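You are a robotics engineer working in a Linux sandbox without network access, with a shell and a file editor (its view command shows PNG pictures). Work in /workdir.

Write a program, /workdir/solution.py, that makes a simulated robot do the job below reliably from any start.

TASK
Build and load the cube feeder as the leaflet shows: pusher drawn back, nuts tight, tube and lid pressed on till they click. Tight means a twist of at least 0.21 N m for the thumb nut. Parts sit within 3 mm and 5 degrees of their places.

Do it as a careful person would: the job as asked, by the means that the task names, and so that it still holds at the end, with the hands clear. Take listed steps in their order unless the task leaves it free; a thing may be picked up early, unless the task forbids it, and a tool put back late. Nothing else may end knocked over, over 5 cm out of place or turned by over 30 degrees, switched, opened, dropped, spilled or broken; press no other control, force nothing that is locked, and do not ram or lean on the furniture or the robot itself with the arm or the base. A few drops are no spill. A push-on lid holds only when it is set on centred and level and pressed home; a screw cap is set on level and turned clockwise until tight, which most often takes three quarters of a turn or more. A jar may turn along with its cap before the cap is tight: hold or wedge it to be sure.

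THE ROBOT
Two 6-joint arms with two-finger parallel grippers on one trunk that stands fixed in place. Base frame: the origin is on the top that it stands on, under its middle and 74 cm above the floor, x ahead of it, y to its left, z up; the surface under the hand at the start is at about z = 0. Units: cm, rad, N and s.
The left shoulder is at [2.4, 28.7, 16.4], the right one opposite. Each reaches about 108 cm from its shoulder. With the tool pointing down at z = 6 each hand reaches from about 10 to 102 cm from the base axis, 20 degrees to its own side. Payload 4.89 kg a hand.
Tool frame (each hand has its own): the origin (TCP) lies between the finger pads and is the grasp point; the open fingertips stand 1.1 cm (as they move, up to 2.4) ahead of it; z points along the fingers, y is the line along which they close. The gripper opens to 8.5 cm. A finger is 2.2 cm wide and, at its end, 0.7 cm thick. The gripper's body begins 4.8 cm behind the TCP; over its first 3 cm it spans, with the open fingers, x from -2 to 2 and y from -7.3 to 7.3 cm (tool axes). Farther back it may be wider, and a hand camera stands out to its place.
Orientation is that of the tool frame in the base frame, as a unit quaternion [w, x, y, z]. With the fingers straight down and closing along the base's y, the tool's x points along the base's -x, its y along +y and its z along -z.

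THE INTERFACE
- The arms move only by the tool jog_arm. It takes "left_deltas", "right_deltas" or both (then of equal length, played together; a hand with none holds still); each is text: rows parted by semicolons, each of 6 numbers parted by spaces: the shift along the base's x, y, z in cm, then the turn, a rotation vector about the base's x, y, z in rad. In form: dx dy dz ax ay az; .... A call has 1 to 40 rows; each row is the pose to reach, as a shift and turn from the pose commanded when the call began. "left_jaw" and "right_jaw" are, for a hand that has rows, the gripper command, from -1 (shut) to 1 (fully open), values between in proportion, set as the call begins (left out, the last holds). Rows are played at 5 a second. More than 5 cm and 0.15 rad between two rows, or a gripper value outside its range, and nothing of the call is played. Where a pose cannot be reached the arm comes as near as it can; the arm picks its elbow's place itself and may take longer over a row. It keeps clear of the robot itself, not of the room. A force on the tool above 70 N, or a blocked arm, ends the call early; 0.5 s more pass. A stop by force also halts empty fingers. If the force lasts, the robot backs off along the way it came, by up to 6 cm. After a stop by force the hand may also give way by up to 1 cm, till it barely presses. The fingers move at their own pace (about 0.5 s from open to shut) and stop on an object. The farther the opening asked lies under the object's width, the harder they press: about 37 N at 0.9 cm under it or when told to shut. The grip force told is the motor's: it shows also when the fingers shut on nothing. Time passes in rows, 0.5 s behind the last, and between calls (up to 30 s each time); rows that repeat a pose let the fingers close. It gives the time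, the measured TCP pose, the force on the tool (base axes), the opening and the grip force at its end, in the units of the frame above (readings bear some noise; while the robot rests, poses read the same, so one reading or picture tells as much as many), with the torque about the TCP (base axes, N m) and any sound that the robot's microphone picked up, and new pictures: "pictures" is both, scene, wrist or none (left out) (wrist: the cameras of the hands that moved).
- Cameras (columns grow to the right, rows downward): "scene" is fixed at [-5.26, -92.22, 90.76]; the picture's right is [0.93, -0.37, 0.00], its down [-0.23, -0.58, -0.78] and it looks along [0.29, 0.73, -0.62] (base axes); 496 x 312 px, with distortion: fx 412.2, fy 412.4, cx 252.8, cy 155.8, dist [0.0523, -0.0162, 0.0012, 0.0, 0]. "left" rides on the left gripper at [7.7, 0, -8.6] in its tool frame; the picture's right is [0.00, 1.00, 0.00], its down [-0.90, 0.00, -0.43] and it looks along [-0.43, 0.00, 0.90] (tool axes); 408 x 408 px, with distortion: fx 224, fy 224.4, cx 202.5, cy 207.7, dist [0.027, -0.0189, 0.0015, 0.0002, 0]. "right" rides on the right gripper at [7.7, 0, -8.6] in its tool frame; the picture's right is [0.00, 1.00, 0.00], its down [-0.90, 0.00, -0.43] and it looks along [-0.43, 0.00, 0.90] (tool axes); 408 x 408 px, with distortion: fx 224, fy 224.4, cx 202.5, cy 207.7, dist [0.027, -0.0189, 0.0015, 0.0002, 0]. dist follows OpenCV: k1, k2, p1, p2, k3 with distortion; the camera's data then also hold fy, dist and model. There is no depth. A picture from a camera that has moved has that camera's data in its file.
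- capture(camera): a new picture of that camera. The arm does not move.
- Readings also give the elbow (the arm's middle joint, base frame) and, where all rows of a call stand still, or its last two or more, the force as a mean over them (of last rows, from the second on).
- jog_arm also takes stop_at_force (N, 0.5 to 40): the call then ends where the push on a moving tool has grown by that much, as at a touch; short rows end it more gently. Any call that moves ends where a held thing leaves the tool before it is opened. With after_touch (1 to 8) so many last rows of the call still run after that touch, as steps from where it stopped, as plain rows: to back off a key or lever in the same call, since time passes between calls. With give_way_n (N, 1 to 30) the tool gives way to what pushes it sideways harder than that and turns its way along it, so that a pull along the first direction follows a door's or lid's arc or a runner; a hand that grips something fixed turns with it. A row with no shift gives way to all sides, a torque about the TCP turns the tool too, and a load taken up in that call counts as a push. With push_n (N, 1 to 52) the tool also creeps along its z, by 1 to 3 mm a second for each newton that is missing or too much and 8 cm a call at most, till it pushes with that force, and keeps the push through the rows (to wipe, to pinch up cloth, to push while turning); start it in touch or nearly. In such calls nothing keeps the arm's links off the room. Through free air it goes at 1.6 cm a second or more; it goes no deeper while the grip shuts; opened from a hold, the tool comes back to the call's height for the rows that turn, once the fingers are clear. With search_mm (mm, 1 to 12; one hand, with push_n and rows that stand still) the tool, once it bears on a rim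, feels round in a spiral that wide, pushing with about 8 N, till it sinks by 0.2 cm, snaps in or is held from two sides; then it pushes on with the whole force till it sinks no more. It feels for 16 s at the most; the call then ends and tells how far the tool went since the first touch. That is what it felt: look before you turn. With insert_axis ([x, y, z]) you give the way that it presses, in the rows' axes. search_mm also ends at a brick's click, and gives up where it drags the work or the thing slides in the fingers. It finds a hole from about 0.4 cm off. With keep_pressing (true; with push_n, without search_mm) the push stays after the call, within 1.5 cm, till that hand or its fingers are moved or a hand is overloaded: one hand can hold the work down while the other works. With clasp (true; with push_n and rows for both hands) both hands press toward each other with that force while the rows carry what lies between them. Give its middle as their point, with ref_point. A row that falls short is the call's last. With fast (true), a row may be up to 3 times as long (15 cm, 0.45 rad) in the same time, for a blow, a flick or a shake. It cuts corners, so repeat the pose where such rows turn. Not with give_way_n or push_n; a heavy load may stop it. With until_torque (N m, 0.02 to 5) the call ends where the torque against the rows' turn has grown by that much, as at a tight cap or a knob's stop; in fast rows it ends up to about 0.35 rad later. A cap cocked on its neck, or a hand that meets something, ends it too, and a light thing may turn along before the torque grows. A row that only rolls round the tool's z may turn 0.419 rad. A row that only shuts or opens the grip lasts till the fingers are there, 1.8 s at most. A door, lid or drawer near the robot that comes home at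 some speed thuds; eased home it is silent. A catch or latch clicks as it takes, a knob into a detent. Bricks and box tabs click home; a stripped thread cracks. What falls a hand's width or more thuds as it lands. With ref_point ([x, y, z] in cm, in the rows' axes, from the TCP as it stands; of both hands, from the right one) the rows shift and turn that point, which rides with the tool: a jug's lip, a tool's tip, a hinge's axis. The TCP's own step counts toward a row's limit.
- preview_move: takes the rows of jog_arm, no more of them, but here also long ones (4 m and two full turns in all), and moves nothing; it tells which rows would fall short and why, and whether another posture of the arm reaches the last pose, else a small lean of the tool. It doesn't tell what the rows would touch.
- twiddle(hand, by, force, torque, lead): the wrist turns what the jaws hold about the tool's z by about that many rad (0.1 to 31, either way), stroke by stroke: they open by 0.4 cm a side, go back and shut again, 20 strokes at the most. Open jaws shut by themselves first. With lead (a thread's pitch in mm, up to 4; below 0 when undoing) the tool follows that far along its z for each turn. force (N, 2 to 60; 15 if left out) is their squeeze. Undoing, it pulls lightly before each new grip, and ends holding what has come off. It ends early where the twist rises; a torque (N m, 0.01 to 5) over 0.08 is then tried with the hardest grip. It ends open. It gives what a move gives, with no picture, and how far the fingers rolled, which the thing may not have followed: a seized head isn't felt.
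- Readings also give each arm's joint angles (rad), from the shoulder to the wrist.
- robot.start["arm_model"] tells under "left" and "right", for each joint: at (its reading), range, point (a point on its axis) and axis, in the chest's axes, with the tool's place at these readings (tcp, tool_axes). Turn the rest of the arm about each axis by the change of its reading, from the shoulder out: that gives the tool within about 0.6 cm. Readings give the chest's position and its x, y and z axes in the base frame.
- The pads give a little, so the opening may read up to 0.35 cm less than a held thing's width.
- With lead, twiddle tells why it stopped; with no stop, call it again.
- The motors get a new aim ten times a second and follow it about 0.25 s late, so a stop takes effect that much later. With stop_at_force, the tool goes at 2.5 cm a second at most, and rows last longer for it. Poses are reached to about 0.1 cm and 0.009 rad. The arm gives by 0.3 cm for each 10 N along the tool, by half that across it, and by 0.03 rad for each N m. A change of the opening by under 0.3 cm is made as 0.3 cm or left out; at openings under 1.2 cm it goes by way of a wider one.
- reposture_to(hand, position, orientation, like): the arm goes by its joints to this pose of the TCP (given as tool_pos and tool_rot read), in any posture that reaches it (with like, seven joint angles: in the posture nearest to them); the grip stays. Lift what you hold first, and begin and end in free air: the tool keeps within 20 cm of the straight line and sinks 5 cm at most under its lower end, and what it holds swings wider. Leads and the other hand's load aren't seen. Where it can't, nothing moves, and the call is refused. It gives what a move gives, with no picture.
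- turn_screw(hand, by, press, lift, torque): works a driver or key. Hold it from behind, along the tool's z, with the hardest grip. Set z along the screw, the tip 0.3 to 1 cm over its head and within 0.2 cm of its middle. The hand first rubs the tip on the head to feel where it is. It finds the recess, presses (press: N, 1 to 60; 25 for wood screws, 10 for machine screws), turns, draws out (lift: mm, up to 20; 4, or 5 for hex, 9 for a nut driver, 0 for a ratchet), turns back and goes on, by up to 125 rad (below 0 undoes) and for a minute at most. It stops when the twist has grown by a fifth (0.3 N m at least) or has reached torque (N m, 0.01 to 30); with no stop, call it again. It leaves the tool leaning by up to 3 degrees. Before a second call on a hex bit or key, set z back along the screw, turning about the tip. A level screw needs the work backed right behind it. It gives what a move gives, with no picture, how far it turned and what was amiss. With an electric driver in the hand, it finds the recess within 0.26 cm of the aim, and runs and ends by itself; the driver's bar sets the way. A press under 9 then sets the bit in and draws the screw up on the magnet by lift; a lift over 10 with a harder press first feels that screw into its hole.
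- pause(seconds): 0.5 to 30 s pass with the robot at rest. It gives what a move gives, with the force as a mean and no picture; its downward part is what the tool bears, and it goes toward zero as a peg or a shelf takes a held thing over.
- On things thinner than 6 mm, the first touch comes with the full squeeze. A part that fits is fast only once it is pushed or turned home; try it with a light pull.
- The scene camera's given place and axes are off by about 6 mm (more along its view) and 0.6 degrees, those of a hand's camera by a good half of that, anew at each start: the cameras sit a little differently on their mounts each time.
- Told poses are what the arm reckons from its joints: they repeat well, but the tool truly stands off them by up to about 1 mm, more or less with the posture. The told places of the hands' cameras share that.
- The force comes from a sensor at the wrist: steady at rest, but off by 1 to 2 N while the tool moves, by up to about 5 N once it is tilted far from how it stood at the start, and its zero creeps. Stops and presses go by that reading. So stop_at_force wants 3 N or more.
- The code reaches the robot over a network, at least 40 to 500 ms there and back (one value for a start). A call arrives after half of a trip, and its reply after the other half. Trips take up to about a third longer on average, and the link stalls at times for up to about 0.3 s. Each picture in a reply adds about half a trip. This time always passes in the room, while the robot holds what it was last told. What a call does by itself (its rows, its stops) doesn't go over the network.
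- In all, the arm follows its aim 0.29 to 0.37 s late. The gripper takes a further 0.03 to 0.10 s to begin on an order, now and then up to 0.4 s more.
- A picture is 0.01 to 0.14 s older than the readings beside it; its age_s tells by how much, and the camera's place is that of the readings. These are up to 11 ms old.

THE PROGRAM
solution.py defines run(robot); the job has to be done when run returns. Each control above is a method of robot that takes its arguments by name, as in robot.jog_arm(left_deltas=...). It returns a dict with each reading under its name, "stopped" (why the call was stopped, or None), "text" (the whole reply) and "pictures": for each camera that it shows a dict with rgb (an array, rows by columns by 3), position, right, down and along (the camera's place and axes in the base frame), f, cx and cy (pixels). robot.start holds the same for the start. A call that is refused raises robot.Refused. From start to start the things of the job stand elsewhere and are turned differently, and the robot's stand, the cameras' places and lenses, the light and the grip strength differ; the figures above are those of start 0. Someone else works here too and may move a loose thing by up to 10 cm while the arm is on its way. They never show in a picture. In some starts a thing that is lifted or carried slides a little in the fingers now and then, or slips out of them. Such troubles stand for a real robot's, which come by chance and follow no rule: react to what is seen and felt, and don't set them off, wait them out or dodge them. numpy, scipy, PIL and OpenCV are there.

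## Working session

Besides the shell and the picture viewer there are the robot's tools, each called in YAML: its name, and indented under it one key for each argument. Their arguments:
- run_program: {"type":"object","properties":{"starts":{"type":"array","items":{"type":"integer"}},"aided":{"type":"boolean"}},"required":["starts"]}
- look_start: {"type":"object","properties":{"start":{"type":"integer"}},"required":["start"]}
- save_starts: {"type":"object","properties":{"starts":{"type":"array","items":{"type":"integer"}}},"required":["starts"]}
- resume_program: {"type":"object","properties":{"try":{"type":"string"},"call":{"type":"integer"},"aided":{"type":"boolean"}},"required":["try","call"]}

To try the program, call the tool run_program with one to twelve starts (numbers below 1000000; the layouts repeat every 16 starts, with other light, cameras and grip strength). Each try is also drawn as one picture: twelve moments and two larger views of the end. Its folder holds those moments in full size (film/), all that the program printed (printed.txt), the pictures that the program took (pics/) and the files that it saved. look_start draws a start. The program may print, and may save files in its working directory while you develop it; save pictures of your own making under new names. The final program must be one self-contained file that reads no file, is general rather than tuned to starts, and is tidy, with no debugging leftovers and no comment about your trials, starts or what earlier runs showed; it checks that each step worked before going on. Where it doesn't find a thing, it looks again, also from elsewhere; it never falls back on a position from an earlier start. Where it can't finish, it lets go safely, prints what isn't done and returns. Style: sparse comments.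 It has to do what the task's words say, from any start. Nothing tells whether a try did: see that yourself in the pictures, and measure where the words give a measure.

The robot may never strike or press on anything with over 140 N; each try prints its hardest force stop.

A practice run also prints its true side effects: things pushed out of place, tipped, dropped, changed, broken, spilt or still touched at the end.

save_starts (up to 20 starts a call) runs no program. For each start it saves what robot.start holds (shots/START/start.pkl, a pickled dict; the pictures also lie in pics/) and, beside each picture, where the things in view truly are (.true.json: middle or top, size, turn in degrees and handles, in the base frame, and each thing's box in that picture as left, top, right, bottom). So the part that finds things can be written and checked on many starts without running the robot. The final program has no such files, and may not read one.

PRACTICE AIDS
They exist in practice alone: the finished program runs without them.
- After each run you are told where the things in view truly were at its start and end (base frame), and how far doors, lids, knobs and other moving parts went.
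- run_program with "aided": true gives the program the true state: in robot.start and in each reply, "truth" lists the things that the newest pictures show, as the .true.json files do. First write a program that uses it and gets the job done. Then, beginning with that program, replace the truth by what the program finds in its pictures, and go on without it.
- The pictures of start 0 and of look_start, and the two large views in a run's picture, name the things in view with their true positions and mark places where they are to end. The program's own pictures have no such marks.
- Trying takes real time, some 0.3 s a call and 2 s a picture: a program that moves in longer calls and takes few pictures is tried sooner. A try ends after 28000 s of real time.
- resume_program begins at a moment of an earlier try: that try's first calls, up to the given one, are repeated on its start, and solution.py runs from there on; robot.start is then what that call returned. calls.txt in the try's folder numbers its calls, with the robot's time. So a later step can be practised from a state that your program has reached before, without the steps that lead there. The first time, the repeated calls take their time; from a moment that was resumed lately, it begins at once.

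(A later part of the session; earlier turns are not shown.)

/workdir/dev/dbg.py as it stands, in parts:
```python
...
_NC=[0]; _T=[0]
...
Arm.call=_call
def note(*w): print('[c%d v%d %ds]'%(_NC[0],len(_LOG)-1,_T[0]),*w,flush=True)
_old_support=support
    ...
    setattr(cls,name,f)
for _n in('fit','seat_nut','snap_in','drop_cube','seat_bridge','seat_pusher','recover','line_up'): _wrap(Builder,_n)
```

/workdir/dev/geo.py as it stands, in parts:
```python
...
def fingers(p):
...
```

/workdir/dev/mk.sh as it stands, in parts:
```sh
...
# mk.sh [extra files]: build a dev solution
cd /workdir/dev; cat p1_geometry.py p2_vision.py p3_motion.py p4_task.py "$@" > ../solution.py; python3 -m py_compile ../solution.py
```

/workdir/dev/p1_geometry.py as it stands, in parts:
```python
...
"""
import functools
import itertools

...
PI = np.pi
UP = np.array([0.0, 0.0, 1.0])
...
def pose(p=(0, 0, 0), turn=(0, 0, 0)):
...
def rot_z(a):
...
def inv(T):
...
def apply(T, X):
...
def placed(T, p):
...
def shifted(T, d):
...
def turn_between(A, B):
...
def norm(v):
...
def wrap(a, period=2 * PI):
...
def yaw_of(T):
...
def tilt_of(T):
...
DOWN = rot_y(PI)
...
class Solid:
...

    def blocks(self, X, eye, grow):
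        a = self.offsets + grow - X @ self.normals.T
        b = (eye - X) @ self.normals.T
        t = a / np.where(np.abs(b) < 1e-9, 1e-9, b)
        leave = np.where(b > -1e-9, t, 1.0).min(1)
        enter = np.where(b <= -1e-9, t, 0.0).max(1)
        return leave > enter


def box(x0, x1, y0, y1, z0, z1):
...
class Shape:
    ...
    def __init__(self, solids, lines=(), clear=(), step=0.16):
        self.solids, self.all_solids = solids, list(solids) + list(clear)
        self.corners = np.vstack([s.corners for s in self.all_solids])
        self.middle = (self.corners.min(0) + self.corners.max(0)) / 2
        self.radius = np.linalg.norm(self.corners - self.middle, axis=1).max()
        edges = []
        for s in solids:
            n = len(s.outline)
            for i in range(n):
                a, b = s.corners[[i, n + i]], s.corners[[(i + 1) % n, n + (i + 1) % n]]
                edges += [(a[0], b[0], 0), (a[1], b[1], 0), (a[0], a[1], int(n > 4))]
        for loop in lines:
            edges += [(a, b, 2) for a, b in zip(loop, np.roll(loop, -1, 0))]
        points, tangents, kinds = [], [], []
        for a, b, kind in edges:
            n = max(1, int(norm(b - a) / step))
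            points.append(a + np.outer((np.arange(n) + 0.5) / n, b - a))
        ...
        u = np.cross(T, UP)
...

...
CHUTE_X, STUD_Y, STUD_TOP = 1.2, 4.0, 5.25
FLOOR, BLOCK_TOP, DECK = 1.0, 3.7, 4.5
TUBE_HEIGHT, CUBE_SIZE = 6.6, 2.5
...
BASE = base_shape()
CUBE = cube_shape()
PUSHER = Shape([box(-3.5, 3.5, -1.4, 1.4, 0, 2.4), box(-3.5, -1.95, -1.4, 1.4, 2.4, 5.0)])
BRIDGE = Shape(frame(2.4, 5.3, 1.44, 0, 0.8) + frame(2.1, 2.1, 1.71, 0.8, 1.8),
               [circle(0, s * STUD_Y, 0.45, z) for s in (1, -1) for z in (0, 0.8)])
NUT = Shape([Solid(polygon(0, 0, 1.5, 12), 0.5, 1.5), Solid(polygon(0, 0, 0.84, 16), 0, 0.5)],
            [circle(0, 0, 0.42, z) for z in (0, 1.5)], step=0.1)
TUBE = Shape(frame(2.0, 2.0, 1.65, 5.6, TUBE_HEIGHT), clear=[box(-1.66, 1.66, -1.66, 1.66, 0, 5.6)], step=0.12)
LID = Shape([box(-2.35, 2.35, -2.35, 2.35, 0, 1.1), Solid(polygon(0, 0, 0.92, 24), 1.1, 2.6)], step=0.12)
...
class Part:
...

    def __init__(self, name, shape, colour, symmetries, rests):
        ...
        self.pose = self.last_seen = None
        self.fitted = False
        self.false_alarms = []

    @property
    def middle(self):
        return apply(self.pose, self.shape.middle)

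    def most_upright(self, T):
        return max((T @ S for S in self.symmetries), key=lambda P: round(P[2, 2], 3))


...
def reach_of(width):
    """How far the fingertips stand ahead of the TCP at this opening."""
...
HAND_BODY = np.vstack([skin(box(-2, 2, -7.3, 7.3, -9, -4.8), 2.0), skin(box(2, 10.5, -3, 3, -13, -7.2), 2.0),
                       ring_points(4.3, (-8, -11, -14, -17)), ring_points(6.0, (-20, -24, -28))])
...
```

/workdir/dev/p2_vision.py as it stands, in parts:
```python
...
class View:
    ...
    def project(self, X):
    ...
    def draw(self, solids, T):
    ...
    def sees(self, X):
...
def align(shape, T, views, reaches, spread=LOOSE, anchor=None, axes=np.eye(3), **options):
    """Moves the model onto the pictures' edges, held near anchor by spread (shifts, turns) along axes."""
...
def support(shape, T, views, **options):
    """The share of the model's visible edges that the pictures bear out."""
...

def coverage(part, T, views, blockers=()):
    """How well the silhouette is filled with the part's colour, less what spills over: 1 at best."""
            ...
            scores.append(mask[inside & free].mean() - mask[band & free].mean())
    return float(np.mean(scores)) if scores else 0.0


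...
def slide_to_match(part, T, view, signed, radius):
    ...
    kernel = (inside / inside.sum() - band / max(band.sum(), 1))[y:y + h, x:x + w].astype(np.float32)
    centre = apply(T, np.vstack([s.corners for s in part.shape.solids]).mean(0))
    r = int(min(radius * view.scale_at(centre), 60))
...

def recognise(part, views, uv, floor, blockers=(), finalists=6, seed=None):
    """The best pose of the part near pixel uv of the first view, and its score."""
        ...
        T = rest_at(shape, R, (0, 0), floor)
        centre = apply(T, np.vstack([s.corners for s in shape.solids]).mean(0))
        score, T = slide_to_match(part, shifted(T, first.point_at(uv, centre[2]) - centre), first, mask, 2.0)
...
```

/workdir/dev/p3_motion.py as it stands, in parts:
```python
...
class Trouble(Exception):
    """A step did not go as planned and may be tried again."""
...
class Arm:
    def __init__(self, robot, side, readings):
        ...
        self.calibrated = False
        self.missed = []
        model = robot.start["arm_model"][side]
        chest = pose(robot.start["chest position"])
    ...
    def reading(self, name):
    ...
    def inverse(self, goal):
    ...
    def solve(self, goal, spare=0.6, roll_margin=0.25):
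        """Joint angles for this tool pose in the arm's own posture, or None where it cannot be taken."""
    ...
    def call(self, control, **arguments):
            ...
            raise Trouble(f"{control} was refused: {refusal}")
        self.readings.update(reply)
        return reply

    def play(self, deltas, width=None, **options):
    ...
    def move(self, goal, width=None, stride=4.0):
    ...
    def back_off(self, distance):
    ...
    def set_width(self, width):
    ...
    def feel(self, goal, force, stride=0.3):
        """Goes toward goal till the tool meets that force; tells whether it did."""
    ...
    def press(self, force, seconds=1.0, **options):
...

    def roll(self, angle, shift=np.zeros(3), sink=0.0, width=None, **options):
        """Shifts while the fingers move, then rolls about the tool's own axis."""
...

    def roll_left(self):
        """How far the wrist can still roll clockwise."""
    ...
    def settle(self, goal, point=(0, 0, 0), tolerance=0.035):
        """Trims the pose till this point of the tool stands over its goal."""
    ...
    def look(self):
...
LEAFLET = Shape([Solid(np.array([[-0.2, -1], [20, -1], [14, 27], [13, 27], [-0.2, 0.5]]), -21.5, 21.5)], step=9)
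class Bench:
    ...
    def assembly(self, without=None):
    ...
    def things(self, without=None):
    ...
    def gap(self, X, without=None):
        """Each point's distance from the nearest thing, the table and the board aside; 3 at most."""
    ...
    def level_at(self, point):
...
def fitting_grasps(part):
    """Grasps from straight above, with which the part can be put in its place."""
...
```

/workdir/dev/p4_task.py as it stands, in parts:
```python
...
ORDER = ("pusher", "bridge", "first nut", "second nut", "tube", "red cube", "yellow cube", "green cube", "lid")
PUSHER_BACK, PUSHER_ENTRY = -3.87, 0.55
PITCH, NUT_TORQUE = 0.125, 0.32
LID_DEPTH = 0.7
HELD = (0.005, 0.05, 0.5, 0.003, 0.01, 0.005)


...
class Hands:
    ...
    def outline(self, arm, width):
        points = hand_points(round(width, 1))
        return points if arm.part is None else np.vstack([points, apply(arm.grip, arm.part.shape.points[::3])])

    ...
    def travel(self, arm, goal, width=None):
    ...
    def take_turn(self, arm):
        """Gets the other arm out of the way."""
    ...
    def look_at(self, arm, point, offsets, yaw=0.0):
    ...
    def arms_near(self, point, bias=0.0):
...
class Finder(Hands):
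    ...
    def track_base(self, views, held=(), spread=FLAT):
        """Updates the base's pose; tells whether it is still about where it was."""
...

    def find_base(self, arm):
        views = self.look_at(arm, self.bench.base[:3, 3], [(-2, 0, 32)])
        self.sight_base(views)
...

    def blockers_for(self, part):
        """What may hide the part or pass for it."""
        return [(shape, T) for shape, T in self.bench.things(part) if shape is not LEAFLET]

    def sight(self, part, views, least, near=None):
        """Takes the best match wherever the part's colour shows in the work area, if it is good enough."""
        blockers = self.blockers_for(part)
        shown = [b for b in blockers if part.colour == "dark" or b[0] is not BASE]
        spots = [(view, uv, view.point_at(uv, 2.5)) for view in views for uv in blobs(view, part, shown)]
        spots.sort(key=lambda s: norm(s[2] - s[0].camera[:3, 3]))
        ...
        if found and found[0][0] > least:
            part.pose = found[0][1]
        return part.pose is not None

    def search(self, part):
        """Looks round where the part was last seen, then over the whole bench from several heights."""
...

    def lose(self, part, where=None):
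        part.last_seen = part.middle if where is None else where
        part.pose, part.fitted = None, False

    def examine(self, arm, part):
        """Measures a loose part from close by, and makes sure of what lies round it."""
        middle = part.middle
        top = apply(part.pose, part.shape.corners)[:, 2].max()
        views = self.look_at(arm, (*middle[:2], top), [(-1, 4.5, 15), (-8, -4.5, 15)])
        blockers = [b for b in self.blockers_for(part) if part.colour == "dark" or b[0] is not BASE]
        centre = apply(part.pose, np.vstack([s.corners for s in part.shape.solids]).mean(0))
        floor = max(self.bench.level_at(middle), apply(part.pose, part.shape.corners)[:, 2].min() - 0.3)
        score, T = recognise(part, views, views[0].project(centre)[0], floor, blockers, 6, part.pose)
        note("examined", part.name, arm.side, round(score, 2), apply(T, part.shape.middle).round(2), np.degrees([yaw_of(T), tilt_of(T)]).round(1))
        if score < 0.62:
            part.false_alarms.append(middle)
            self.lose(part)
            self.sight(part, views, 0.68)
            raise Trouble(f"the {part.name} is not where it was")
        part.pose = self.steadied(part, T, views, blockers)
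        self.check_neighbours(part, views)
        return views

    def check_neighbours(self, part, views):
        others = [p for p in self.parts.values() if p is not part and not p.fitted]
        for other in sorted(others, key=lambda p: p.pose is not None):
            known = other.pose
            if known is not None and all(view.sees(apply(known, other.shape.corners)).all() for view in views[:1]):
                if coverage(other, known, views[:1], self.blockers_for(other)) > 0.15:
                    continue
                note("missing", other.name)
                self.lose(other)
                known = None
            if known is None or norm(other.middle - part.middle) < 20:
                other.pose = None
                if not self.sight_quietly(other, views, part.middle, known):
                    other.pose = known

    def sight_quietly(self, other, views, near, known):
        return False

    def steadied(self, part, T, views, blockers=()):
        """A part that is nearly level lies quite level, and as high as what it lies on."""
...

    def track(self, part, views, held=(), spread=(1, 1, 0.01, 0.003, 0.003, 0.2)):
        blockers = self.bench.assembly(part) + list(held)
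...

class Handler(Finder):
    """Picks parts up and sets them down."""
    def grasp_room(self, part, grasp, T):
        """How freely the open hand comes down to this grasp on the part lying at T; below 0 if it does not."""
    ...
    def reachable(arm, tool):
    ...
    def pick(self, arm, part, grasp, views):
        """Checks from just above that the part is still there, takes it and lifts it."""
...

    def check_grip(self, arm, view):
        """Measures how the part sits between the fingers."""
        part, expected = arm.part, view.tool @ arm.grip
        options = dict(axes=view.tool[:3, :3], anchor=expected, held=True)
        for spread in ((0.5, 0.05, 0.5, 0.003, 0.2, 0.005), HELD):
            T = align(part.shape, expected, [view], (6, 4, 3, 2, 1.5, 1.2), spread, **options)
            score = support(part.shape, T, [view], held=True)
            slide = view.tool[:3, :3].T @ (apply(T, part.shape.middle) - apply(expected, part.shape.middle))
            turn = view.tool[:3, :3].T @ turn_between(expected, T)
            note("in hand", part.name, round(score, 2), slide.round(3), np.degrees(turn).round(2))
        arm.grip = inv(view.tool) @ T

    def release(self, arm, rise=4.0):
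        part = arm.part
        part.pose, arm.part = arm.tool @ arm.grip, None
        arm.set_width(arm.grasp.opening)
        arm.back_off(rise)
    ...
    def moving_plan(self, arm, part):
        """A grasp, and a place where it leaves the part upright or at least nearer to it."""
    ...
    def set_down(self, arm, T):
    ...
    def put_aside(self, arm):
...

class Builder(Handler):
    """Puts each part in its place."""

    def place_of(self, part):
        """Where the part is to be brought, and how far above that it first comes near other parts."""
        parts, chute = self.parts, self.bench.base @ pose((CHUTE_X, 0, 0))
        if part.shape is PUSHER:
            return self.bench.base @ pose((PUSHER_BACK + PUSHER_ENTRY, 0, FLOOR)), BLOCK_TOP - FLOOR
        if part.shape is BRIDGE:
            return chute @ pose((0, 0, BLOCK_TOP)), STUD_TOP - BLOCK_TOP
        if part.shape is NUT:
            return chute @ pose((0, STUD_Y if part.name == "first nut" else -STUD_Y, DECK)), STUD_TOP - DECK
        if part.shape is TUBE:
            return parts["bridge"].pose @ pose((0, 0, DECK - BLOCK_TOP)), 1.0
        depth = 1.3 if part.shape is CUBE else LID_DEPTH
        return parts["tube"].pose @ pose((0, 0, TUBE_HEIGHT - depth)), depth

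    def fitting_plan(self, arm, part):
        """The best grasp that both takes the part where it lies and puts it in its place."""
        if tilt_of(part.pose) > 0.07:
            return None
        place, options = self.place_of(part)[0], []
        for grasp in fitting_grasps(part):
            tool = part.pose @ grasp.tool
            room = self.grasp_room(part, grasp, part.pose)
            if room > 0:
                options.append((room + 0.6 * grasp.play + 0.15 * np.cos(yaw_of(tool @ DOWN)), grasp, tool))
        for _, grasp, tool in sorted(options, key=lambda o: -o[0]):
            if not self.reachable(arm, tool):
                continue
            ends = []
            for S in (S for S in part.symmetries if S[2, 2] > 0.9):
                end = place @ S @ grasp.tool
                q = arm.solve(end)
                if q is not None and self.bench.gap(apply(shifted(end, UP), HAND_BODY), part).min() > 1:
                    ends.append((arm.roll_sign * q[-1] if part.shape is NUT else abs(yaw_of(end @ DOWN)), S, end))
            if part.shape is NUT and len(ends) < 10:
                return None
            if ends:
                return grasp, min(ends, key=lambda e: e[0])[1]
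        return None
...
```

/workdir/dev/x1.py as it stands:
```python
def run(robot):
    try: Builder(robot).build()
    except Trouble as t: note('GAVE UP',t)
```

View /workdir/m.png

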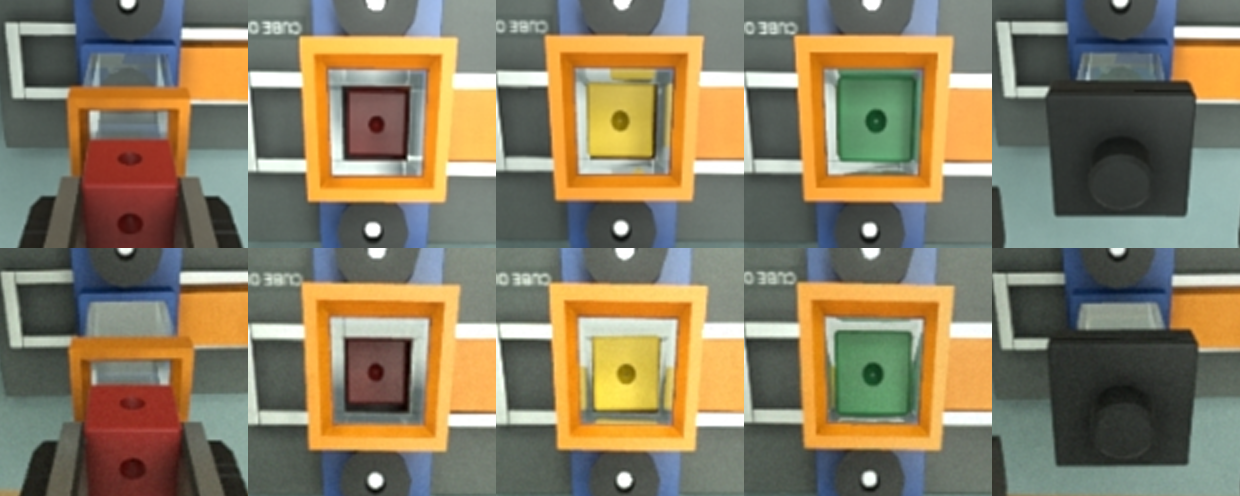

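```bash
cd /workdir/dev; python3 - <<'E'
import re
def sub(path,old,new,cnt=1):
    s=open(path).read(); assert s.count(old)>=1,(path,old[:60]); open(path,'w').write(s.replace(old,new) if cnt==0 else s.replace(old,new,cnt))
def between(path,a,b,new):
    s=open(path).read(); i=s.index(a); j=s.index(b,i) if b else len(s); open(path,'w').write(s[:i]+new+s[j:])
open('ed.py','w').write('''def sub(path,old,new,cnt=1):
    s=open(path).read(); assert s.count(old)>=1,(path,old[:60]); open(path,'w').write(s.replace(old,new) if cnt==0 else s.replace(old,new,cnt))
def between(path,a,b,new):
    s=open(path).read(); i=s.index(a); j=s.index(b,i) if b else len(s); open(path,'w').write(s[:i]+new+s[j:])
P1,P2,P3,P4='p1_geometry.py','p2_vision.py','p3_motion.py','p4_task.py'
''')
P1,P2,P3,P4='p1_geometry.py','p2_vision.py','p3_motion.py','p4_task.py'
sub(P1,'''    def blocks(self, X, eye, grow):
''','''    def hull(self, step=1.0):
        ring = np.vstack([np.linspace(a, b, int(norm(b - a) / step) + 1, endpoint=False)
                          for a, b in zip(self.outline, np.roll(self.outline, -1, 0))])
        layers = [(ring, z) for z in np.linspace(self.z0, self.z1, int((self.z1 - self.z0) / step) + 2)]
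        layers.append(((ring[::2] + ring.mean(0)) / 2, self.z0))
        return np.vstack([np.c_[xy, np.full(len(xy), z)] for xy, z in layers])

    def blocks(self, X, eye, grow):
''')
sub(P1,'''        self.middle = (self.corners.min(0)''','''        self.hull = np.vstack([s.hull() for s in self.all_solids])
        self.centre = np.vstack([s.corners for s in solids]).mean(0)
        self.middle = (self.corners.min(0) + self.corners.max(0)) / 2
        #X''')
s=open(P1).read(); s=re.sub(r'        #X.*\n','',s); open(P1,'w').write(s)
sub(P1,'FLOOR, BLOCK_TOP, DECK = 1.0, 3.7, 4.5','FLOOR, BLOCK_TOP, DECK, SOCKET_TOP = 1.0, 3.7, 4.5, 5.5')
sub(P1,'''        self.fitted = False
''','''        self.fitted = self.sought = False
''')
sub(P2,'apply(T, np.vstack([s.corners for s in part.shape.solids]).mean(0))','apply(T, part.shape.centre)')
sub(P2,'apply(T, np.vstack([s.corners for s in shape.solids]).mean(0))','apply(T, shape.centre)')
sub(P2,'def coverage(part, T, views, blockers=()):','def coverage(part, T, views, blockers=(), unseen=0.0):')
sub(P2,'if scores else 0.0','if scores else unseen')
sub(P3,'''        self.missed = []
''','''        self.missed, self.heard = [], ""
''')
sub(P3,'''        self.readings.update(reply)
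''','''        self.readings.update(reply)
        self.heard += str(reply.get("heard") or "")
''')
sub(P3,'''    @property
    def joints(self):''','''    @property
    def twist(self):
        """The torque that resists a clockwise turn of the tool."""
        return -float(self.tool[:3, 2] @ self.reading("ft_torque"))

    @property
    def joints(self):''')
between(P3,'    def roll(self, angle','    def roll_left','''    def roll(self, angle, shift=np.zeros(3), width=None, **options):
        """Shifts while the fingers move, then rolls about the tool's own axis."""
        axis, n = self.tool[:3, 2], int(np.ceil(abs(angle) / 0.4))
        shares = np.r_[np.zeros(0 if width is None else 3), np.arange(1, n + 1) / max(n, 1)]
        return self.play([np.r_[shift, s * angle * axis] for s in shares], width, **options)

''')
sub(P4,'''PITCH, NUT_TORQUE = 0.125, 0.32
LID_DEPTH = 0.7
HELD = (0.005, 0.05, 0.5, 0.003, 0.01, 0.005)
''','''LID_DEPTH = 0.8
NUT_WIDTH, NUT_TWIST, LEAST_TWIST = 2.9, 0.32, 0.26
CLOSE_UPS = ((-1, 4.5, 15), (-8, -4.5, 15))
LEVEL = (1, 1, 0.001, 1e-4, 1e-4, 0.2)
''')
sub(P4,'apply(arm.grip, arm.part.shape.points[::3])','apply(arm.grip, arm.part.shape.hull)')
between(P4,'    def blockers_for','    def sight(self','''    def blockers_for(self, part):
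        """What may hide the part or pass for it."""
        return [(shape, T) for shape, T in self.bench.things(part)
                if shape is not LEAFLET and (shape is not BASE or part.colour == "dark")]

    def loose_parts(self):
        return [p for p in self.parts.values() if not p.fitted and all(p is not arm.part for arm in self.arms.values())]

''')
sub(P4,'''        blockers = self.blockers_for(part)
        shown = [b for b in blockers if part.colour == "dark" or b[0] is not BASE]
''','''        shown = self.blockers_for(part)
''')
sub(P4,'''            part.pose = found[0][1]
        return part.pose is not None
''','''            part.pose = found[0][1]
            return True
        return False
''')
between(P4,'    def lose(self','    def steadied','''    def lose(self, part, where=None):
        part.last_seen = part.middle if where is None else where
        part.pose, part.fitted, part.sought = None, False, False

    def review(self, views):
        """Makes sure that the loose parts in these views are still where they were."""
        for part in self.loose_parts():
            if part.pose is not None:
                share = coverage(part, part.pose, views, self.blockers_for(part), unseen=1.0)
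                if share < 0.4:
                    note("doubtful", part.name, round(share, 2))
                    if not self.sight(part, views, 0.62, part.middle) and share < 0.15:
                        self.lose(part)

    def round_up(self, wanted):
        """Looks for the wanted part, and once for any other that is lost, lest the hand run into it."""
        if wanted.pose is None:
            self.search(wanted)
        for part in self.loose_parts():
            if part.pose is None and not part.sought:
                part.sought = True
                with contextlib.suppress(Trouble):
                    self.search(part)

    def overlook(self, arm, part):
        """Looks over the way from the part to the base."""
        views = self.look_at(arm, (2 * part.middle + self.bench.base[:3, 3]) / 3, [(-5, 0, 32)])
        if views[0].sees(apply(self.bench.base, BASE.hull)).mean() > 0.6:
            self.check_base(arm, views)
        self.review(views)

    def examine(self, arm, part):
        """Measures a loose part from close by."""
        middle, heights = part.middle, apply(part.pose, part.shape.corners)[:, 2]
        views = self.look_at(arm, (*middle[:2], heights.max()), CLOSE_UPS)
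        blockers = self.blockers_for(part)
        uv = views[0].project(apply(part.pose, part.shape.centre))[0]
        score, T = recognise(part, views, uv, max(self.bench.level_at(middle), heights.min() - 0.3), blockers, 6, part.pose)
        note("examined", part.name, arm.side, round(score, 2), apply(T, part.shape.middle).round(2), np.degrees([yaw_of(T), tilt_of(T)]).round(1))
        if score < 0.6:
            part.false_alarms.append(middle)
            self.lose(part)
            raise Trouble(f"the {part.name} is not where it was")
        part.pose = self.steadied(part, T, views, blockers)
        return views

''')
sub(P4,'''    def find_base(self, arm):
''','''    def check_base(self, arm, views):
        if not self.track_base(views):
            self.find_base(arm)

    def find_base(self, arm):
''')
between(P4,'    def track(self','class Handler','''    def track(self, part, views, held=()):
        """Refines where a fitted part stands, at its known height."""
        blockers = self.bench.assembly(part) + list(held)
        T = align(part.shape, part.pose, views, (3, 2, 1.5, 1.2), LEVEL, blockers=blockers)
        score = support(part.shape, T, views, blockers=blockers)
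        note("tracked", part.name, round(score, 2), (T[:3, 3] - part.pose[:3, 3]).round(2), round(np.degrees(wrap(yaw_of(T) - yaw_of(part.pose))), 1))
        if score > 0.45 and norm(T[:3, 3] - part.pose[:3, 3]) < 0.25:
            part.pose = T


''')
sub(P4,'''        blockers = [b for b in self.blockers_for(part) if part.colour == "dark" or b[0] is not BASE]
        T = align(part.shape, part.pose, views + [view]''','''        blockers = self.blockers_for(part)
        T = align(part.shape, part.pose, views + [view]''')
between(P4,'    def check_grip','    def release','''    def check_grip(self, arm, view):
        """Measures how the part sits between the fingers."""
        part, expected, axes = arm.part, view.tool @ arm.grip, view.tool[:3, :3]
        options = dict(axes=axes, anchor=expected, held=True)
        T = align(part.shape, expected, [view], (8, 6, 4, 3, 2, 1.5), (0.004, 0.05, 0.5, 1e-3, 0.05, 1e-3), **options)
        score, turn = support(part.shape, T, [view], held=True), norm(turn_between(expected, T))
        note("in hand", part.name, round(score, 2), (axes.T @ (apply(T, part.shape.middle) - apply(expected, part.shape.middle))).round(2),
             np.degrees(axes.T @ turn_between(expected, T)).round(1), arm.width)
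        if turn < 0.06:
            T = align(part.shape, placed(expected, T[:3, 3]), [view], (2, 1.5, 1.2), (0.004, 0.05, 0.5, 1e-4, 1e-4, 1e-3), **options)
        arm.grip = inv(view.tool) @ T
        depth = arm.grasp.depth - (arm.grip @ arm.grasp.tool)[2, 3]
        if score < 0.4 or turn >= 0.06 or depth < 0.05:
            raise Trouble(f"the {part.name} has slid in the fingers")

''')
between(P4,'class Builder',None,'''class Builder(Handler):
    """Puts each part in its place."""

    def home_of(self, part):
        chute = self.bench.base @ pose((CHUTE_X, 0, 0))
        if part.shape is PUSHER:
            return self.bench.base @ pose((PUSHER_BACK, 0, FLOOR))
        if part.shape is BRIDGE:
            return chute @ pose((0, 0, BLOCK_TOP))
        if part.shape is NUT:
            return chute @ pose((0, STUD_Y if part.name == "first nut" else -STUD_Y, DECK))
        if part.shape is TUBE:
            return self.parts["bridge"].pose @ pose((0, 0, DECK - BLOCK_TOP))
        if part.shape is LID:
            return self.parts["tube"].pose @ pose((0, 0, TUBE_HEIGHT - LID_DEPTH))
        return chute @ pose((0, 0, FLOOR + CUBE_SIZE * (ORDER.index(part.name) - ORDER.index("red cube"))))

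    def place_of(self, part):
        """Where the hand brings the part, and how far above that it first comes near other parts."""
        if part.shape is PUSHER:
            return self.home_of(part) @ pose((PUSHER_ENTRY, 0, 0)), BLOCK_TOP - FLOOR
        if part.shape is CUBE:
            return self.parts["tube"].pose @ pose((0, 0, TUBE_HEIGHT - 1.3)), 1.3
        entries = {BRIDGE: STUD_TOP - BLOCK_TOP, NUT: STUD_TOP - DECK, TUBE: SOCKET_TOP - DECK, LID: LID_DEPTH}
        return self.home_of(part), entries[part.shape]

    def fitting_plan(self, arm, part):
        """The best grasp that both takes the part where it lies and puts it in its place."""
        if tilt_of(part.pose) > 0.07:
            return None
        place, options = self.place_of(part)[0], []
        for grasp in fitting_grasps(part):
            tool = part.pose @ grasp.tool
            room = self.grasp_room(part, grasp, part.pose)
            if room > 0:
                options.append((room + 0.6 * grasp.play + 0.15 * np.cos(yaw_of(tool @ DOWN)), grasp, tool))
        for _, grasp, tool in sorted(options, key=lambda o: -o[0]):
            if not self.reachable(arm, tool):
                continue
            ends = []
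            for S in (S for S in part.symmetries if S[2, 2] > 0.9):
                end = place @ S @ grasp.tool
                q = arm.solve(end)
                if q is not None and self.bench.gap(apply(shifted(end, UP), HAND_BODY), part).min() > 1:
                    ends.append((arm.roll_sign * q[-1] if part.shape is NUT else abs(yaw_of(end @ DOWN)), S, end))
            if part.shape is NUT and len(ends) < 10:
                return None
            if ends:
                return grasp, min(ends, key=lambda e: e[0])[1]
        return None

    def arm_for(self, part):
        arms = self.arms_near(part.middle, -6 if part.shape in (PUSHER, BRIDGE, NUT) else 6)
        for plan in (self.fitting_plan, self.moving_plan):
            for arm in arms:
                if plan(arm, part):
                    return arm
        return arms[0]

    def fetch(self, part):
        """Takes the part up as it is to be fitted, after setting it straight if need be."""
        self.round_up(part)
        self.overlook(self.arm_for(part), part)
        self.round_up(part)
        for _ in range(5):
            arm = self.arm_for(part)
            views = self.examine(arm, part)
            plan = self.fitting_plan(arm, part)
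            if plan:
                self.pick(arm, part, plan[0], views)
                return arm, plan[1]
            plan = self.moving_plan(arm, part)
            if plan:
                self.pick(arm, part, plan[0], views)
                self.set_down(arm, plan[1])
        raise Trouble(f"the {part.name} lies where it cannot be taken")

    def line_up(self, arm, symmetry):
        """Brings the held part to just above its place, by a picture that shows both."""
        part = arm.part
        for _ in range(2):
            place, entry = self.place_of(part)
            self.travel(arm, shifted(place @ symmetry, (entry + 1.3) * UP) @ inv(arm.grip))
            view = arm.look()
            self.check_grip(arm, view)
            held = [(part.shape, view.tool @ arm.grip)]
            if self.track_base([view], held):
                break
            self.find_base(arm)
        else:
            raise Trouble("the feeder base is not where it was")
        if part.shape in (TUBE, CUBE, LID):
            self.track(self.parts["bridge" if part.shape is TUBE else "tube"], [view], held)
        place, entry = self.place_of(part)
        goal = place @ symmetry @ inv(arm.grip)
        arm.settle(shifted(goal, (entry + 0.45) * UP), arm.grip[:3, 3])
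        return goal

    def slide_in(self, arm, goal, force, slack):
        """Lowers the held part into its place, feeling for the way in if it catches."""
        arm.feel(shifted(goal, -0.3 * UP), 4, 0.25)
        note("lowered", (arm.tool[:3, 3] - goal[:3, 3]).round(2), arm.force)
        for options in ({}, {"search_mm": 3}):
            if arm.tool[2, 3] > goal[2, 3] + slack:
                arm.press(force, **options)
                note("pressed", options, (arm.tool[:3, 3] - goal[:3, 3]).round(2), arm.force)
        if arm.tool[2, 3] > goal[2, 3] + slack or not arm.holding:
            raise Trouble(f"the {arm.part.name} did not go in")

    def seat_pusher(self, arm, goal):
        self.slide_in(arm, goal, 6, 0.3)
        arm.move(shifted(arm.tool, 0.07 * UP - PUSHER_ENTRY * self.bench.base[:3, 0]), stride=0.3)

    def seat_bridge(self, arm, goal):
        self.slide_in(arm, goal, 9, 0.3)

    def seat_nut(self, arm, goal):
        self.slide_in(arm, shifted(goal, 0.65 * UP), 5, 0.3)
        arm.roll(arm.roll_left(), push_n=3)
        note("started", (arm.tool[:3, 3] - goal[:3, 3]).round(2), arm.force)

    def snap_in(self, arm, goal):
        arm.heard = ""
        self.slide_in(arm, goal, 9, 0.55)
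        for force in (27, 34, 42):
            arm.press(force, 1.6)
            note("pressed home", (arm.tool[:3, 3] - goal[:3, 3]).round(2), arm.force)
            if "snap" in arm.heard or "click" in arm.heard:
                arm.back_off(0.02 * max(arm.force[2], 0))
                return
        raise Trouble(f"the {arm.part.name} did not click")

    def seat_cube(self, arm, goal):
        if arm.feel(goal, 4, 0.25) and arm.tool[2, 3] > goal[2, 3] + 0.4:
            self.slide_in(arm, goal, 6, 0.4)

    def over_nut(self, part, turn, tips):
        """The tool on the nut's axis, its fingertips at this height over the base's foot."""
        return shifted(self.home_of(part) @ rot_z(turn) @ DOWN, (tips - DECK + reach_of(NUT_WIDTH)) * UP)

    def run_down(self, arm, part):
        """Spins the nut with a light grip, the fingertips above the socket, till it bears."""
        point = self.over_nut(part, 0, SOCKET_TOP + 0.18)[:3, 3]
        if norm(arm.tool[:3, 3] - point) > 0.6:
            self.travel(arm, placed(DOWN, point + 2 * UP), 4.4)
            arm.move(placed(DOWN, point), stride=0.6)
        for _ in range(7):
            arm.roll(min(arm.roll_left() - 5.75, 0), width=4.0)
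            stopped = arm.roll(5.75, point - arm.tool[:3, 3], NUT_WIDTH - 0.4, until_torque=0.12)["stopped"]
            note("stroke", (arm.tool[:3, 3] - point).round(2), arm.force, round(arm.twist, 2), arm.width, arm.reading("finger_force"))
            if abs(arm.width - NUT_WIDTH) > 0.25:
                arm.set_width(4.4)
                self.lose(part)
                raise Trouble(f"the {part.name} is not on its stud")
            if stopped:
                return

    def wrench(self, arm, part):
        """Turns the nut in small steps with a deep, hard grip beside the socket; gives the twist that it bore."""
        starts = [self.over_nut(part, side * PI / 2 + 0.2, DECK + 0.65) for side in (1, -1)]
        starts = [(arm.solve(T, 0, 0.6), T) for T in starts]
        starts = [(abs(q[-1] - arm.joints[-1]), T) for q, T in starts if q is not None]
        if not starts:
            raise Trouble(f"the {part.name} is out of reach")
        start, best = min(starts, key=lambda s: s[0])[1], 0.0
        arm.set_width(NUT_WIDTH + 0.8)
        arm.roll(arm.roll_sign * (arm.inverse(start)[-1] - arm.joints[-1]), 0.3 * UP, NUT_WIDTH + 0.8)
        for stroke in range(4):
            arm.settle(shifted(start, (0.6 if stroke == 0 else 0) * UP), tolerance=0.06)
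            if stroke == 0 and arm.feel(start, 5, 0.25) and arm.tool[2, 3] > start[2, 3] + 0.2:
                raise Trouble(f"the fingers met something beside the {part.name}")
            zero, twists = np.mean([arm.steady_twist() for _ in range(2)]), []
            arm.set_width(0)
            while len(twists) < 8 and best < NUT_TWIST:
                arm.play([np.r_[0, 0, 0, 0.055 * arm.tool[:3, 2]]] * 2)
                twists.append(arm.twist - zero)
                if twists[-1] > LEAST_TWIST:
                    best = max(best, (twists[-1] + arm.steady_twist() - zero) / 2)
            note("wrenched", round(zero, 2), np.round(twists, 2), round(best, 2), arm.force, arm.width)
            arm.set_width(NUT_WIDTH + 0.8)
            if best >= NUT_TWIST or (stroke > 0 and max(twists) < 0.1):
                break
        arm.move(shifted(arm.tool, 0.6 * UP))
        return best

    def tighten(self, arm, part):
        self.take_turn(arm)
        for _ in range(3):
            self.run_down(arm, part)
            if self.wrench(arm, part) > LEAST_TWIST:
                return
        raise Trouble(f"the {part.name} does not come tight")

    def confirm(self, arm, part):
        """Sees whether the part sits in its place."""
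        top = apply(self.home_of(part), part.shape.corners).max(0)[2]
        if part.shape is CUBE:
            views = self.look_at(arm, apply(self.parts["tube"].pose, (0, 0, TUBE_HEIGHT)), [(0, 0, 14)])
        else:
            views = self.look_at(arm, (*part.middle[:2], top), CLOSE_UPS)
        if not self.track_base(views):
            self.find_base(arm)
            raise Trouble("the feeder base is not where it was")
        home, blockers = self.home_of(part), self.bench.assembly(part)
        if part.shape is CUBE:
            face = views[0].draw([box(-1, 1, -1, 1, CUBE_SIZE - 0.01, CUBE_SIZE)], home) > 0
            share = views[0].masks[part.colour][face].mean()
            note("confirm", part.name, round(share, 2))
            if share < 0.4:
                self.lose(part)
                raise Trouble(f"the {part.name} is not in the tube")
            return
        T = align(part.shape, home, views, (6, 5, 4, 3, 2, 1.5, 1.2), (1, 1, 0.5, 0.05, 0.05, 0.3), blockers=blockers)
        score, error = support(part.shape, T, views, blockers=blockers), inv(home) @ T
        turn = tilt_of(error) if part.shape is NUT else norm(turn_between(home, T))
        note("confirm", part.name, round(score, 2), error[:3, 3].round(2), np.degrees([tilt_of(error), yaw_of(error)]).round(1))
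        if score < 0.45 or norm(error[:2, 3]) > 0.28 or abs(error[2, 3]) > 0.35 or turn > 0.08:
            self.lose(part)
            if score > 0.6:
                part.pose = T
            raise Trouble(f"the {part.name} does not sit in its place")
        self.track(part, views)

    def fit(self, part):
        if not part.fitted:
            arm, symmetry = self.fetch(part)
            {PUSHER: self.seat_pusher, BRIDGE: self.seat_bridge, NUT: self.seat_nut, TUBE: self.snap_in,
             CUBE: self.seat_cube, LID: self.snap_in}[part.shape](arm, self.line_up(arm, symmetry))
            part.pose, part.fitted, arm.part = self.home_of(part), True, None
            if part.shape is not NUT:
                arm.set_width(arm.grasp.opening)
                arm.back_off(4)
        if part.shape is NUT:
            self.tighten(self.busy, part)
            self.busy.back_off(3)
        self.confirm(self.busy, part)

    def recover(self):
        """Gets the hand free and empty after a step went wrong."""
        arm = self.busy
        if arm is None:
            return
        if arm.part is not None:
            arm.set_width(0)
            if not arm.holding:
                self.lose(arm.part, arm.tool[:3, 3])
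                arm.part = None
        if arm.tool[2, 3] < 25:
            arm.back_off(4)
        if arm.part is not None:
            self.put_aside(arm)

    def attempt(self, step, *arguments, tries=7):
        for _ in range(tries):
            try:
                self.recover() if _ else None
                return step(*arguments)
            except Trouble as trouble:
                note("TROUBLE", trouble)
                last = trouble
        raise last

    def build(self):
        self.attempt(self.take_stock, tries=3)
        for name in ORDER:
            self.attempt(self.fit, self.parts[name])
        self.travel(self.busy, self.busy.rest)
''')
sub(P3,'''    def roll_left(self):''','''    def steady_twist(self):
        self.call("pause", seconds=0.5)
        return self.twist

    def roll_left(self):''')
sub(P1,'import functools\n','import contextlib\nimport functools\n')
sub('dbg.py',"def note(*w): print('[c%d v%d %ds]'%(_NC[0],len(_LOG)-1,_T[0]),*w,flush=True)","""np.set_printoptions(suppress=True)
def note(*w):
    with open('log.txt','a') as f: print('[c%d v%d %ds]'%(_NC[0],len(_LOG)-1,_T[0]),*w,file=f)
    if w[0] in('TROUBLE','GAVE UP'): print('[c%d]'%_NC[0],*[str(x)[:110] for x in w[1:]])""")
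sub('dbg.py',"for _n in('fit','seat_nut','snap_in','drop_cube','seat_bridge','seat_pusher','recover','line_up')","for _n in('fit','seat_nut','snap_in','seat_cube','seat_bridge','seat_pusher','recover','line_up','wrench','confirm')")
E
./mk.sh dbg.py x1.py; cd ..; python3 -c "
import solution as s
for k in ('TUBE','BRIDGE','NUT','BASE','LID','LEAFLET','BOARD'): print(k,len(getattr(s,k).hull))"
```

```text
TUBE 274
BRIDGE 284
NUT 82
BASE 611
LID 154
LEAFLET 3822
BOARD 588
```

run_program:
  starts: [1,3,4,7]

```text
start 1: the program ran to its end; ended at 934 s after 514 calls; force stops 0; side effects: none; picture: runs/018_start1/film.png
truly, at the start (base frame, cm): feeder base middle [37.0, -10.0, 3.8], turned -90.0 degrees; pusher middle [28.8, 9.8, 3.7], turned 129.0 degrees; bridge plate middle [29.8, 20.3, 1.8], turned 139.0 degrees; test cube middle [30.4, -22.2, 2.5], turned -120.0 degrees; test cube middle [44.0, -21.6, 2.5], turned 99.0 degrees; test cube middle [32.6, -28.6, 2.5], turned -6.0 degrees; thumb nut middle [24.7, -3.0, 2.0], turned -82.0 degrees; thumb nut middle [45.7, -7.7, 2.0], turned 11.0 degrees; cube tube middle [47.4, -15.7, 4.5], turned 27.0 degrees; tube lid middle [51.1, -36.2, 2.1], turned 14.0 degrees; feeder leaflet middle [63.0, -10.0, 13.3], turned -90.0 degrees; blue plug middle [54.2, 27.7, 0.7], turned -15.0 degrees; blue plug middle [50.8, 27.7, 0.7], turned -176.0 degrees; green plug middle [47.2, 27.7, 0.7], turned -5.0 degrees; feeder kit board middle [37.0, -10.0, 0.6], turned -90.0 degrees; green plug middle [43.7, 27.7, 0.7], turned -64.0 degrees
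truly, at the end (base frame, cm): feeder base middle [36.9, -10.0, 3.8], turned -90.0 degrees; pusher middle [37.0, -6.2, 4.7], turned -90.0 degrees; bridge plate middle [37.0, -11.1, 5.8], turned 90.0 degrees; test cube middle [36.8, -11.2, 3.5], turned 180.0 degrees; test cube middle [37.0, -11.2, 6.0], turned 0.0 degrees; test cube middle [37.1, -11.1, 8.4], turned 0.0 degrees; thumb nut middle [32.9, -11.1, 6.4], turned -65.0 degrees; thumb nut middle [40.9, -11.2, 6.4], turned -96.0 degrees; cube tube middle [37.0, -11.1, 9.0], turned 0.0 degrees; tube lid middle [44.5, -34.1, 2.5], turned 0.0 degrees; green lead middle [45.5, 39.5, 0.2]; feeder kit board middle [37.0, -10.0, 0.6], turned -90.0 degrees; blue lead middle [52.5, 39.5, 0.2]; feeder leaflet middle [63.0, -10.0, 13.3], turned -90.0 degrees; green plug middle [47.2, 27.7, 0.7], turned -5.0 degrees; blue plug middle [50.8, 27.7, 0.7], turned -176.0 degrees
[c166] the second nut has moved
[c376] the lid lies where it cannot be taken
[c399] the lid lies where it cannot be taken
[c422] the lid lies where it cannot be taken
[c445] the lid lies where it cannot be taken
[c468] the lid lies where it cannot be taken
[c491] the lid lies where it cannot be taken
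[c514] the lid lies where it cannot be taken
[c514] the lid lies where it cannot be taken

start 3: the program ran to its end; ended at 128 s after 62 calls; force stops 0; side effects: none; picture: runs/018_start3/film.png
truly, at the start (base frame, cm): feeder base middle [42.0, 2.5, 3.8], turned 178.0 degrees; pusher middle [28.4, 2.4, 3.7], turned 87.0 degrees; bridge plate middle [24.0, 22.7, 1.7], turned -40.0 degrees; test cube middle [40.3, -35.8, 1.3], turned 17.0 degrees; test cube middle [51.9, -22.1, 1.3], turned 83.0 degrees; test cube middle [30.4, -32.9, 2.5], turned -43.0 degrees; thumb nut middle [38.5, 14.7, 2.0], turned -72.0 degrees; thumb nut middle [43.9, 24.2, 1.0], turned -16.0 degrees; cube tube middle [34.4, -23.4, 4.5], turned 126.0 degrees; tube lid middle [23.1, -29.1, 2.3], turned -110.0 degrees; feeder leaflet middle [63.0, -5.0, 13.3], turned -90.0 degrees; blue plug middle [50.8, 32.7, 0.7], turned -176.0 degrees; blue plug middle [54.2, 32.7, 0.7], turned -15.0 degrees; green plug middle [47.2, 32.7, 0.7], turned -5.0 degrees; green plug middle [43.8, 32.7, 0.7], turned -64.0 degrees; white plug middle [40.2, 32.7, 0.7], turned -5.0 degrees
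truly, at the end (base frame, cm): feeder base middle [42.0, 2.5, 3.8], turned 178.0 degrees; pusher middle [28.4, 2.4, 3.7], turned 87.0 degrees; bridge plate middle [24.0, 22.7, 1.7], turned -40.0 degrees; test cube middle [40.3, -35.8, 1.3], turned 17.0 degrees; test cube middle [51.9, -22.1, 1.3], turned 83.0 degrees; test cube middle [30.4, -32.9, 2.5], turned -43.0 degrees; thumb nut middle [38.5, 14.7, 2.0], turned -72.0 degrees; thumb nut middle [43.9, 24.2, 1.0], turned -16.0 degrees; cube tube middle [34.4, -23.4, 4.5], turned 126.0 degrees; tube lid middle [23.1, -29.1, 2.3], turned -110.0 degrees; feeder kit board middle [37.0, -5.0, 0.6], turned -90.0 degrees; feeder leaflet middle [63.0, -5.0, 13.3], turned -90.0 degrees; white lead middle [38.5, 44.4, 0.2]; white plug middle [40.2, 32.7, 0.7], turned -5.0 degrees; white plug middle [36.8, 32.7, 0.7], turned -64.0 degrees; green plug middle [43.8, 32.7, 0.7], turned -64.0 degrees
[c20] the views of the base do not agree
[c41] the views of the base do not agree
[c62] the views of the base do not agree
[c62] the views of the base do not agree

start 4: the program ran to its end; ended at 773 s after 464 calls; force stops 0; side effects: feeder yellow is still touched; picture: runs/018_start4/film.png
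truly, at the start (base frame, cm): feeder base middle [37.0, -5.0, 3.8], turned -90.0 degrees; pusher middle [45.5, 13.5, 3.7], turned -26.0 degrees; bridge plate middle [23.6, 18.6, 2.0], turned -80.0 degrees; test cube middle [21.3, -30.6, 1.3], turned 90.0 degrees; test cube middle [45.4, -24.8, 2.5], turned -40.0 degrees; test cube middle [26.3, -9.1, 2.5], turned 137.0 degrees; thumb nut middle [24.7, 5.9, 2.0], turned 166.0 degrees; thumb nut middle [33.7, 23.8, 1.3], turned 4.0 degrees; cube tube middle [49.1, -6.9, 4.5], turned -69.0 degrees; tube lid middle [50.8, -32.6, 2.1], turned -151.0 degrees; feeder leaflet middle [63.3, -6.4, 13.3], turned -91.0 degrees; blue plug middle [54.2, 32.7, 0.7], turned -15.0 degrees; blue plug middle [50.8, 32.7, 0.7], turned -176.0 degrees; green plug middle [47.2, 32.7, 0.7], turned -5.0 degrees; green plug middle [43.8, 32.7, 0.7], turned -64.0 degrees; white plug middle [40.2, 32.7, 0.7], turned -5.0 degrees
truly, at the end (base frame, cm): feeder base middle [36.9, -4.8, 3.8], turned -90.0 degrees; pusher middle [37.0, -1.1, 4.7], turned -90.0 degrees; bridge plate middle [36.9, -6.0, 5.8], turned -91.0 degrees; test cube middle [36.9, -6.0, 5.7], turned 90.0 degrees; test cube middle [37.0, -5.9, 14.9], turned 0.0 degrees; test cube middle [26.3, -9.1, 2.5], turned 137.0 degrees; thumb nut middle [40.9, -6.1, 6.4], turned 117.0 degrees; thumb nut middle [32.9, -6.0, 6.4], turned -32.0 degrees; cube tube middle [36.9, -6.0, 9.0], turned -90.0 degrees; tube lid middle [50.8, -32.6, 2.1], turned -150.0 degrees; feeder kit board middle [37.0, -5.0, 0.6], turned -90.0 degrees; feeder leaflet middle [63.3, -6.4, 13.3], turned -91.0 degrees; white plug middle [36.8, 32.7, 0.7], turned -64.0 degrees; green plug middle [43.8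, 32.7, 0.7], turned -64.0 degrees; red plug middle [33.2, 32.7, 0.7], turned -4.0 degrees; red plug middle [29.8, 32.7, 0.7], turned -84.0 degrees
[c343] the yellow cube has slid in the fingers
[c363] the yellow cube has slid in the fingers
[c383] the yellow cube has slid in the fingers
[c403] the yellow cube has slid in the fingers
[c423] the yellow cube has slid in the fingers
[c444] the yellow cube has slid in the fingers
[c464] the yellow cube has slid in the fingers
[c464] the yellow cube has slid in the fingers

start 7: the program ran to its end; ended at 905 s after 545 calls; force stops 0; side effects: feeder red is still touched; picture: runs/018_start7/film.png
truly, at the start (base frame, cm): feeder base middle [42.4, -5.4, 3.8], turned -5.0 degrees; pusher middle [42.4, 21.8, 3.7], turned 83.0 degrees; bridge plate middle [23.5, 1.5, 2.0], turned 175.0 degrees; test cube middle [22.1, -30.2, 1.3], turned -3.0 degrees; test cube middle [34.8, -22.6, 2.5], turned 73.0 degrees; test cube middle [28.3, -11.6, 2.5], turned -170.0 degrees; thumb nut middle [27.7, 25.5, 0.8], turned 50.0 degrees; thumb nut middle [36.2, 26.4, 0.8], turned -37.0 degrees; cube tube middle [47.2, -17.4, 4.5], turned -42.0 degrees; tube lid middle [43.7, -31.8, 2.5], turned -146.0 degrees; blue plug middle [50.8, 32.7, 0.7], turned -176.0 degrees; blue plug middle [54.2, 32.7, 0.7], turned -15.0 degrees; green plug middle [47.2, 32.7, 0.7], turned -5.0 degrees; green plug middle [43.7, 32.7, 0.7], turned -64.0 degrees; white plug middle [40.2, 32.7, 0.7], turned -5.0 degrees; white plug middle [36.7, 32.7, 0.7], turned -64.0 degrees
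truly, at the end (base frame, cm): feeder base middle [42.4, -5.4, 3.8], turned -5.0 degrees; pusher middle [38.5, -5.1, 4.7], turned -6.0 degrees; bridge plate middle [43.5, -5.5, 5.8], turned 175.0 degrees; test cube middle [43.4, -5.6, 14.8], turned -5.0 degrees; test cube middle [34.8, -22.6, 2.5], turned 73.0 degrees; test cube middle [28.3, -11.6, 2.5], turned -170.0 degrees; thumb nut middle [43.2, -9.5, 6.4], turned 78.0 degrees; thumb nut middle [43.9, -1.5, 6.4], turned -40.0 degrees; cube tube middle [43.5, -5.5, 9.0], turned -6.0 degrees; tube lid middle [43.7, -31.8, 2.5], turned -146.0 degrees; feeder kit board middle [37.0, -5.0, 0.6], turned -90.0 degrees; feeder leaflet middle [62.7, -5.4, 13.3], turned -90.0 degrees; green t-shirt middle [34.0, -59.3, 2.5], its own corners (two of the hem, then the upper outer ends) [[37.8, -60.8, 0.2], [33.8, -55.9, 3.9], [31.8, -48.6, 1.8], [39.2, -69.8, 0.1]], the middle of its top edge [22.1, -54.0, 0.5], 23% lying open; white plug middle [40.2, 32.7, 0.7], turned -5.0 degrees; white plug middle [36.7, 32.7, 0.7], turned -64.0 degrees; red plug middle [33.2, 32.7, 0.7], turned -4.0 degrees
[c409] the red cube has slid in the fingers
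[c430] the red cube has slid in the fingers
[c450] the red cube has slid in the fingers
[c485] the red cube has slid in the fingers
[c505] the red cube has slid in the fingers
[c525] the red cube has slid in the fingers
[c545] the red cube has slid in the fingers
[c545] the red cube has slid in the fingers
```

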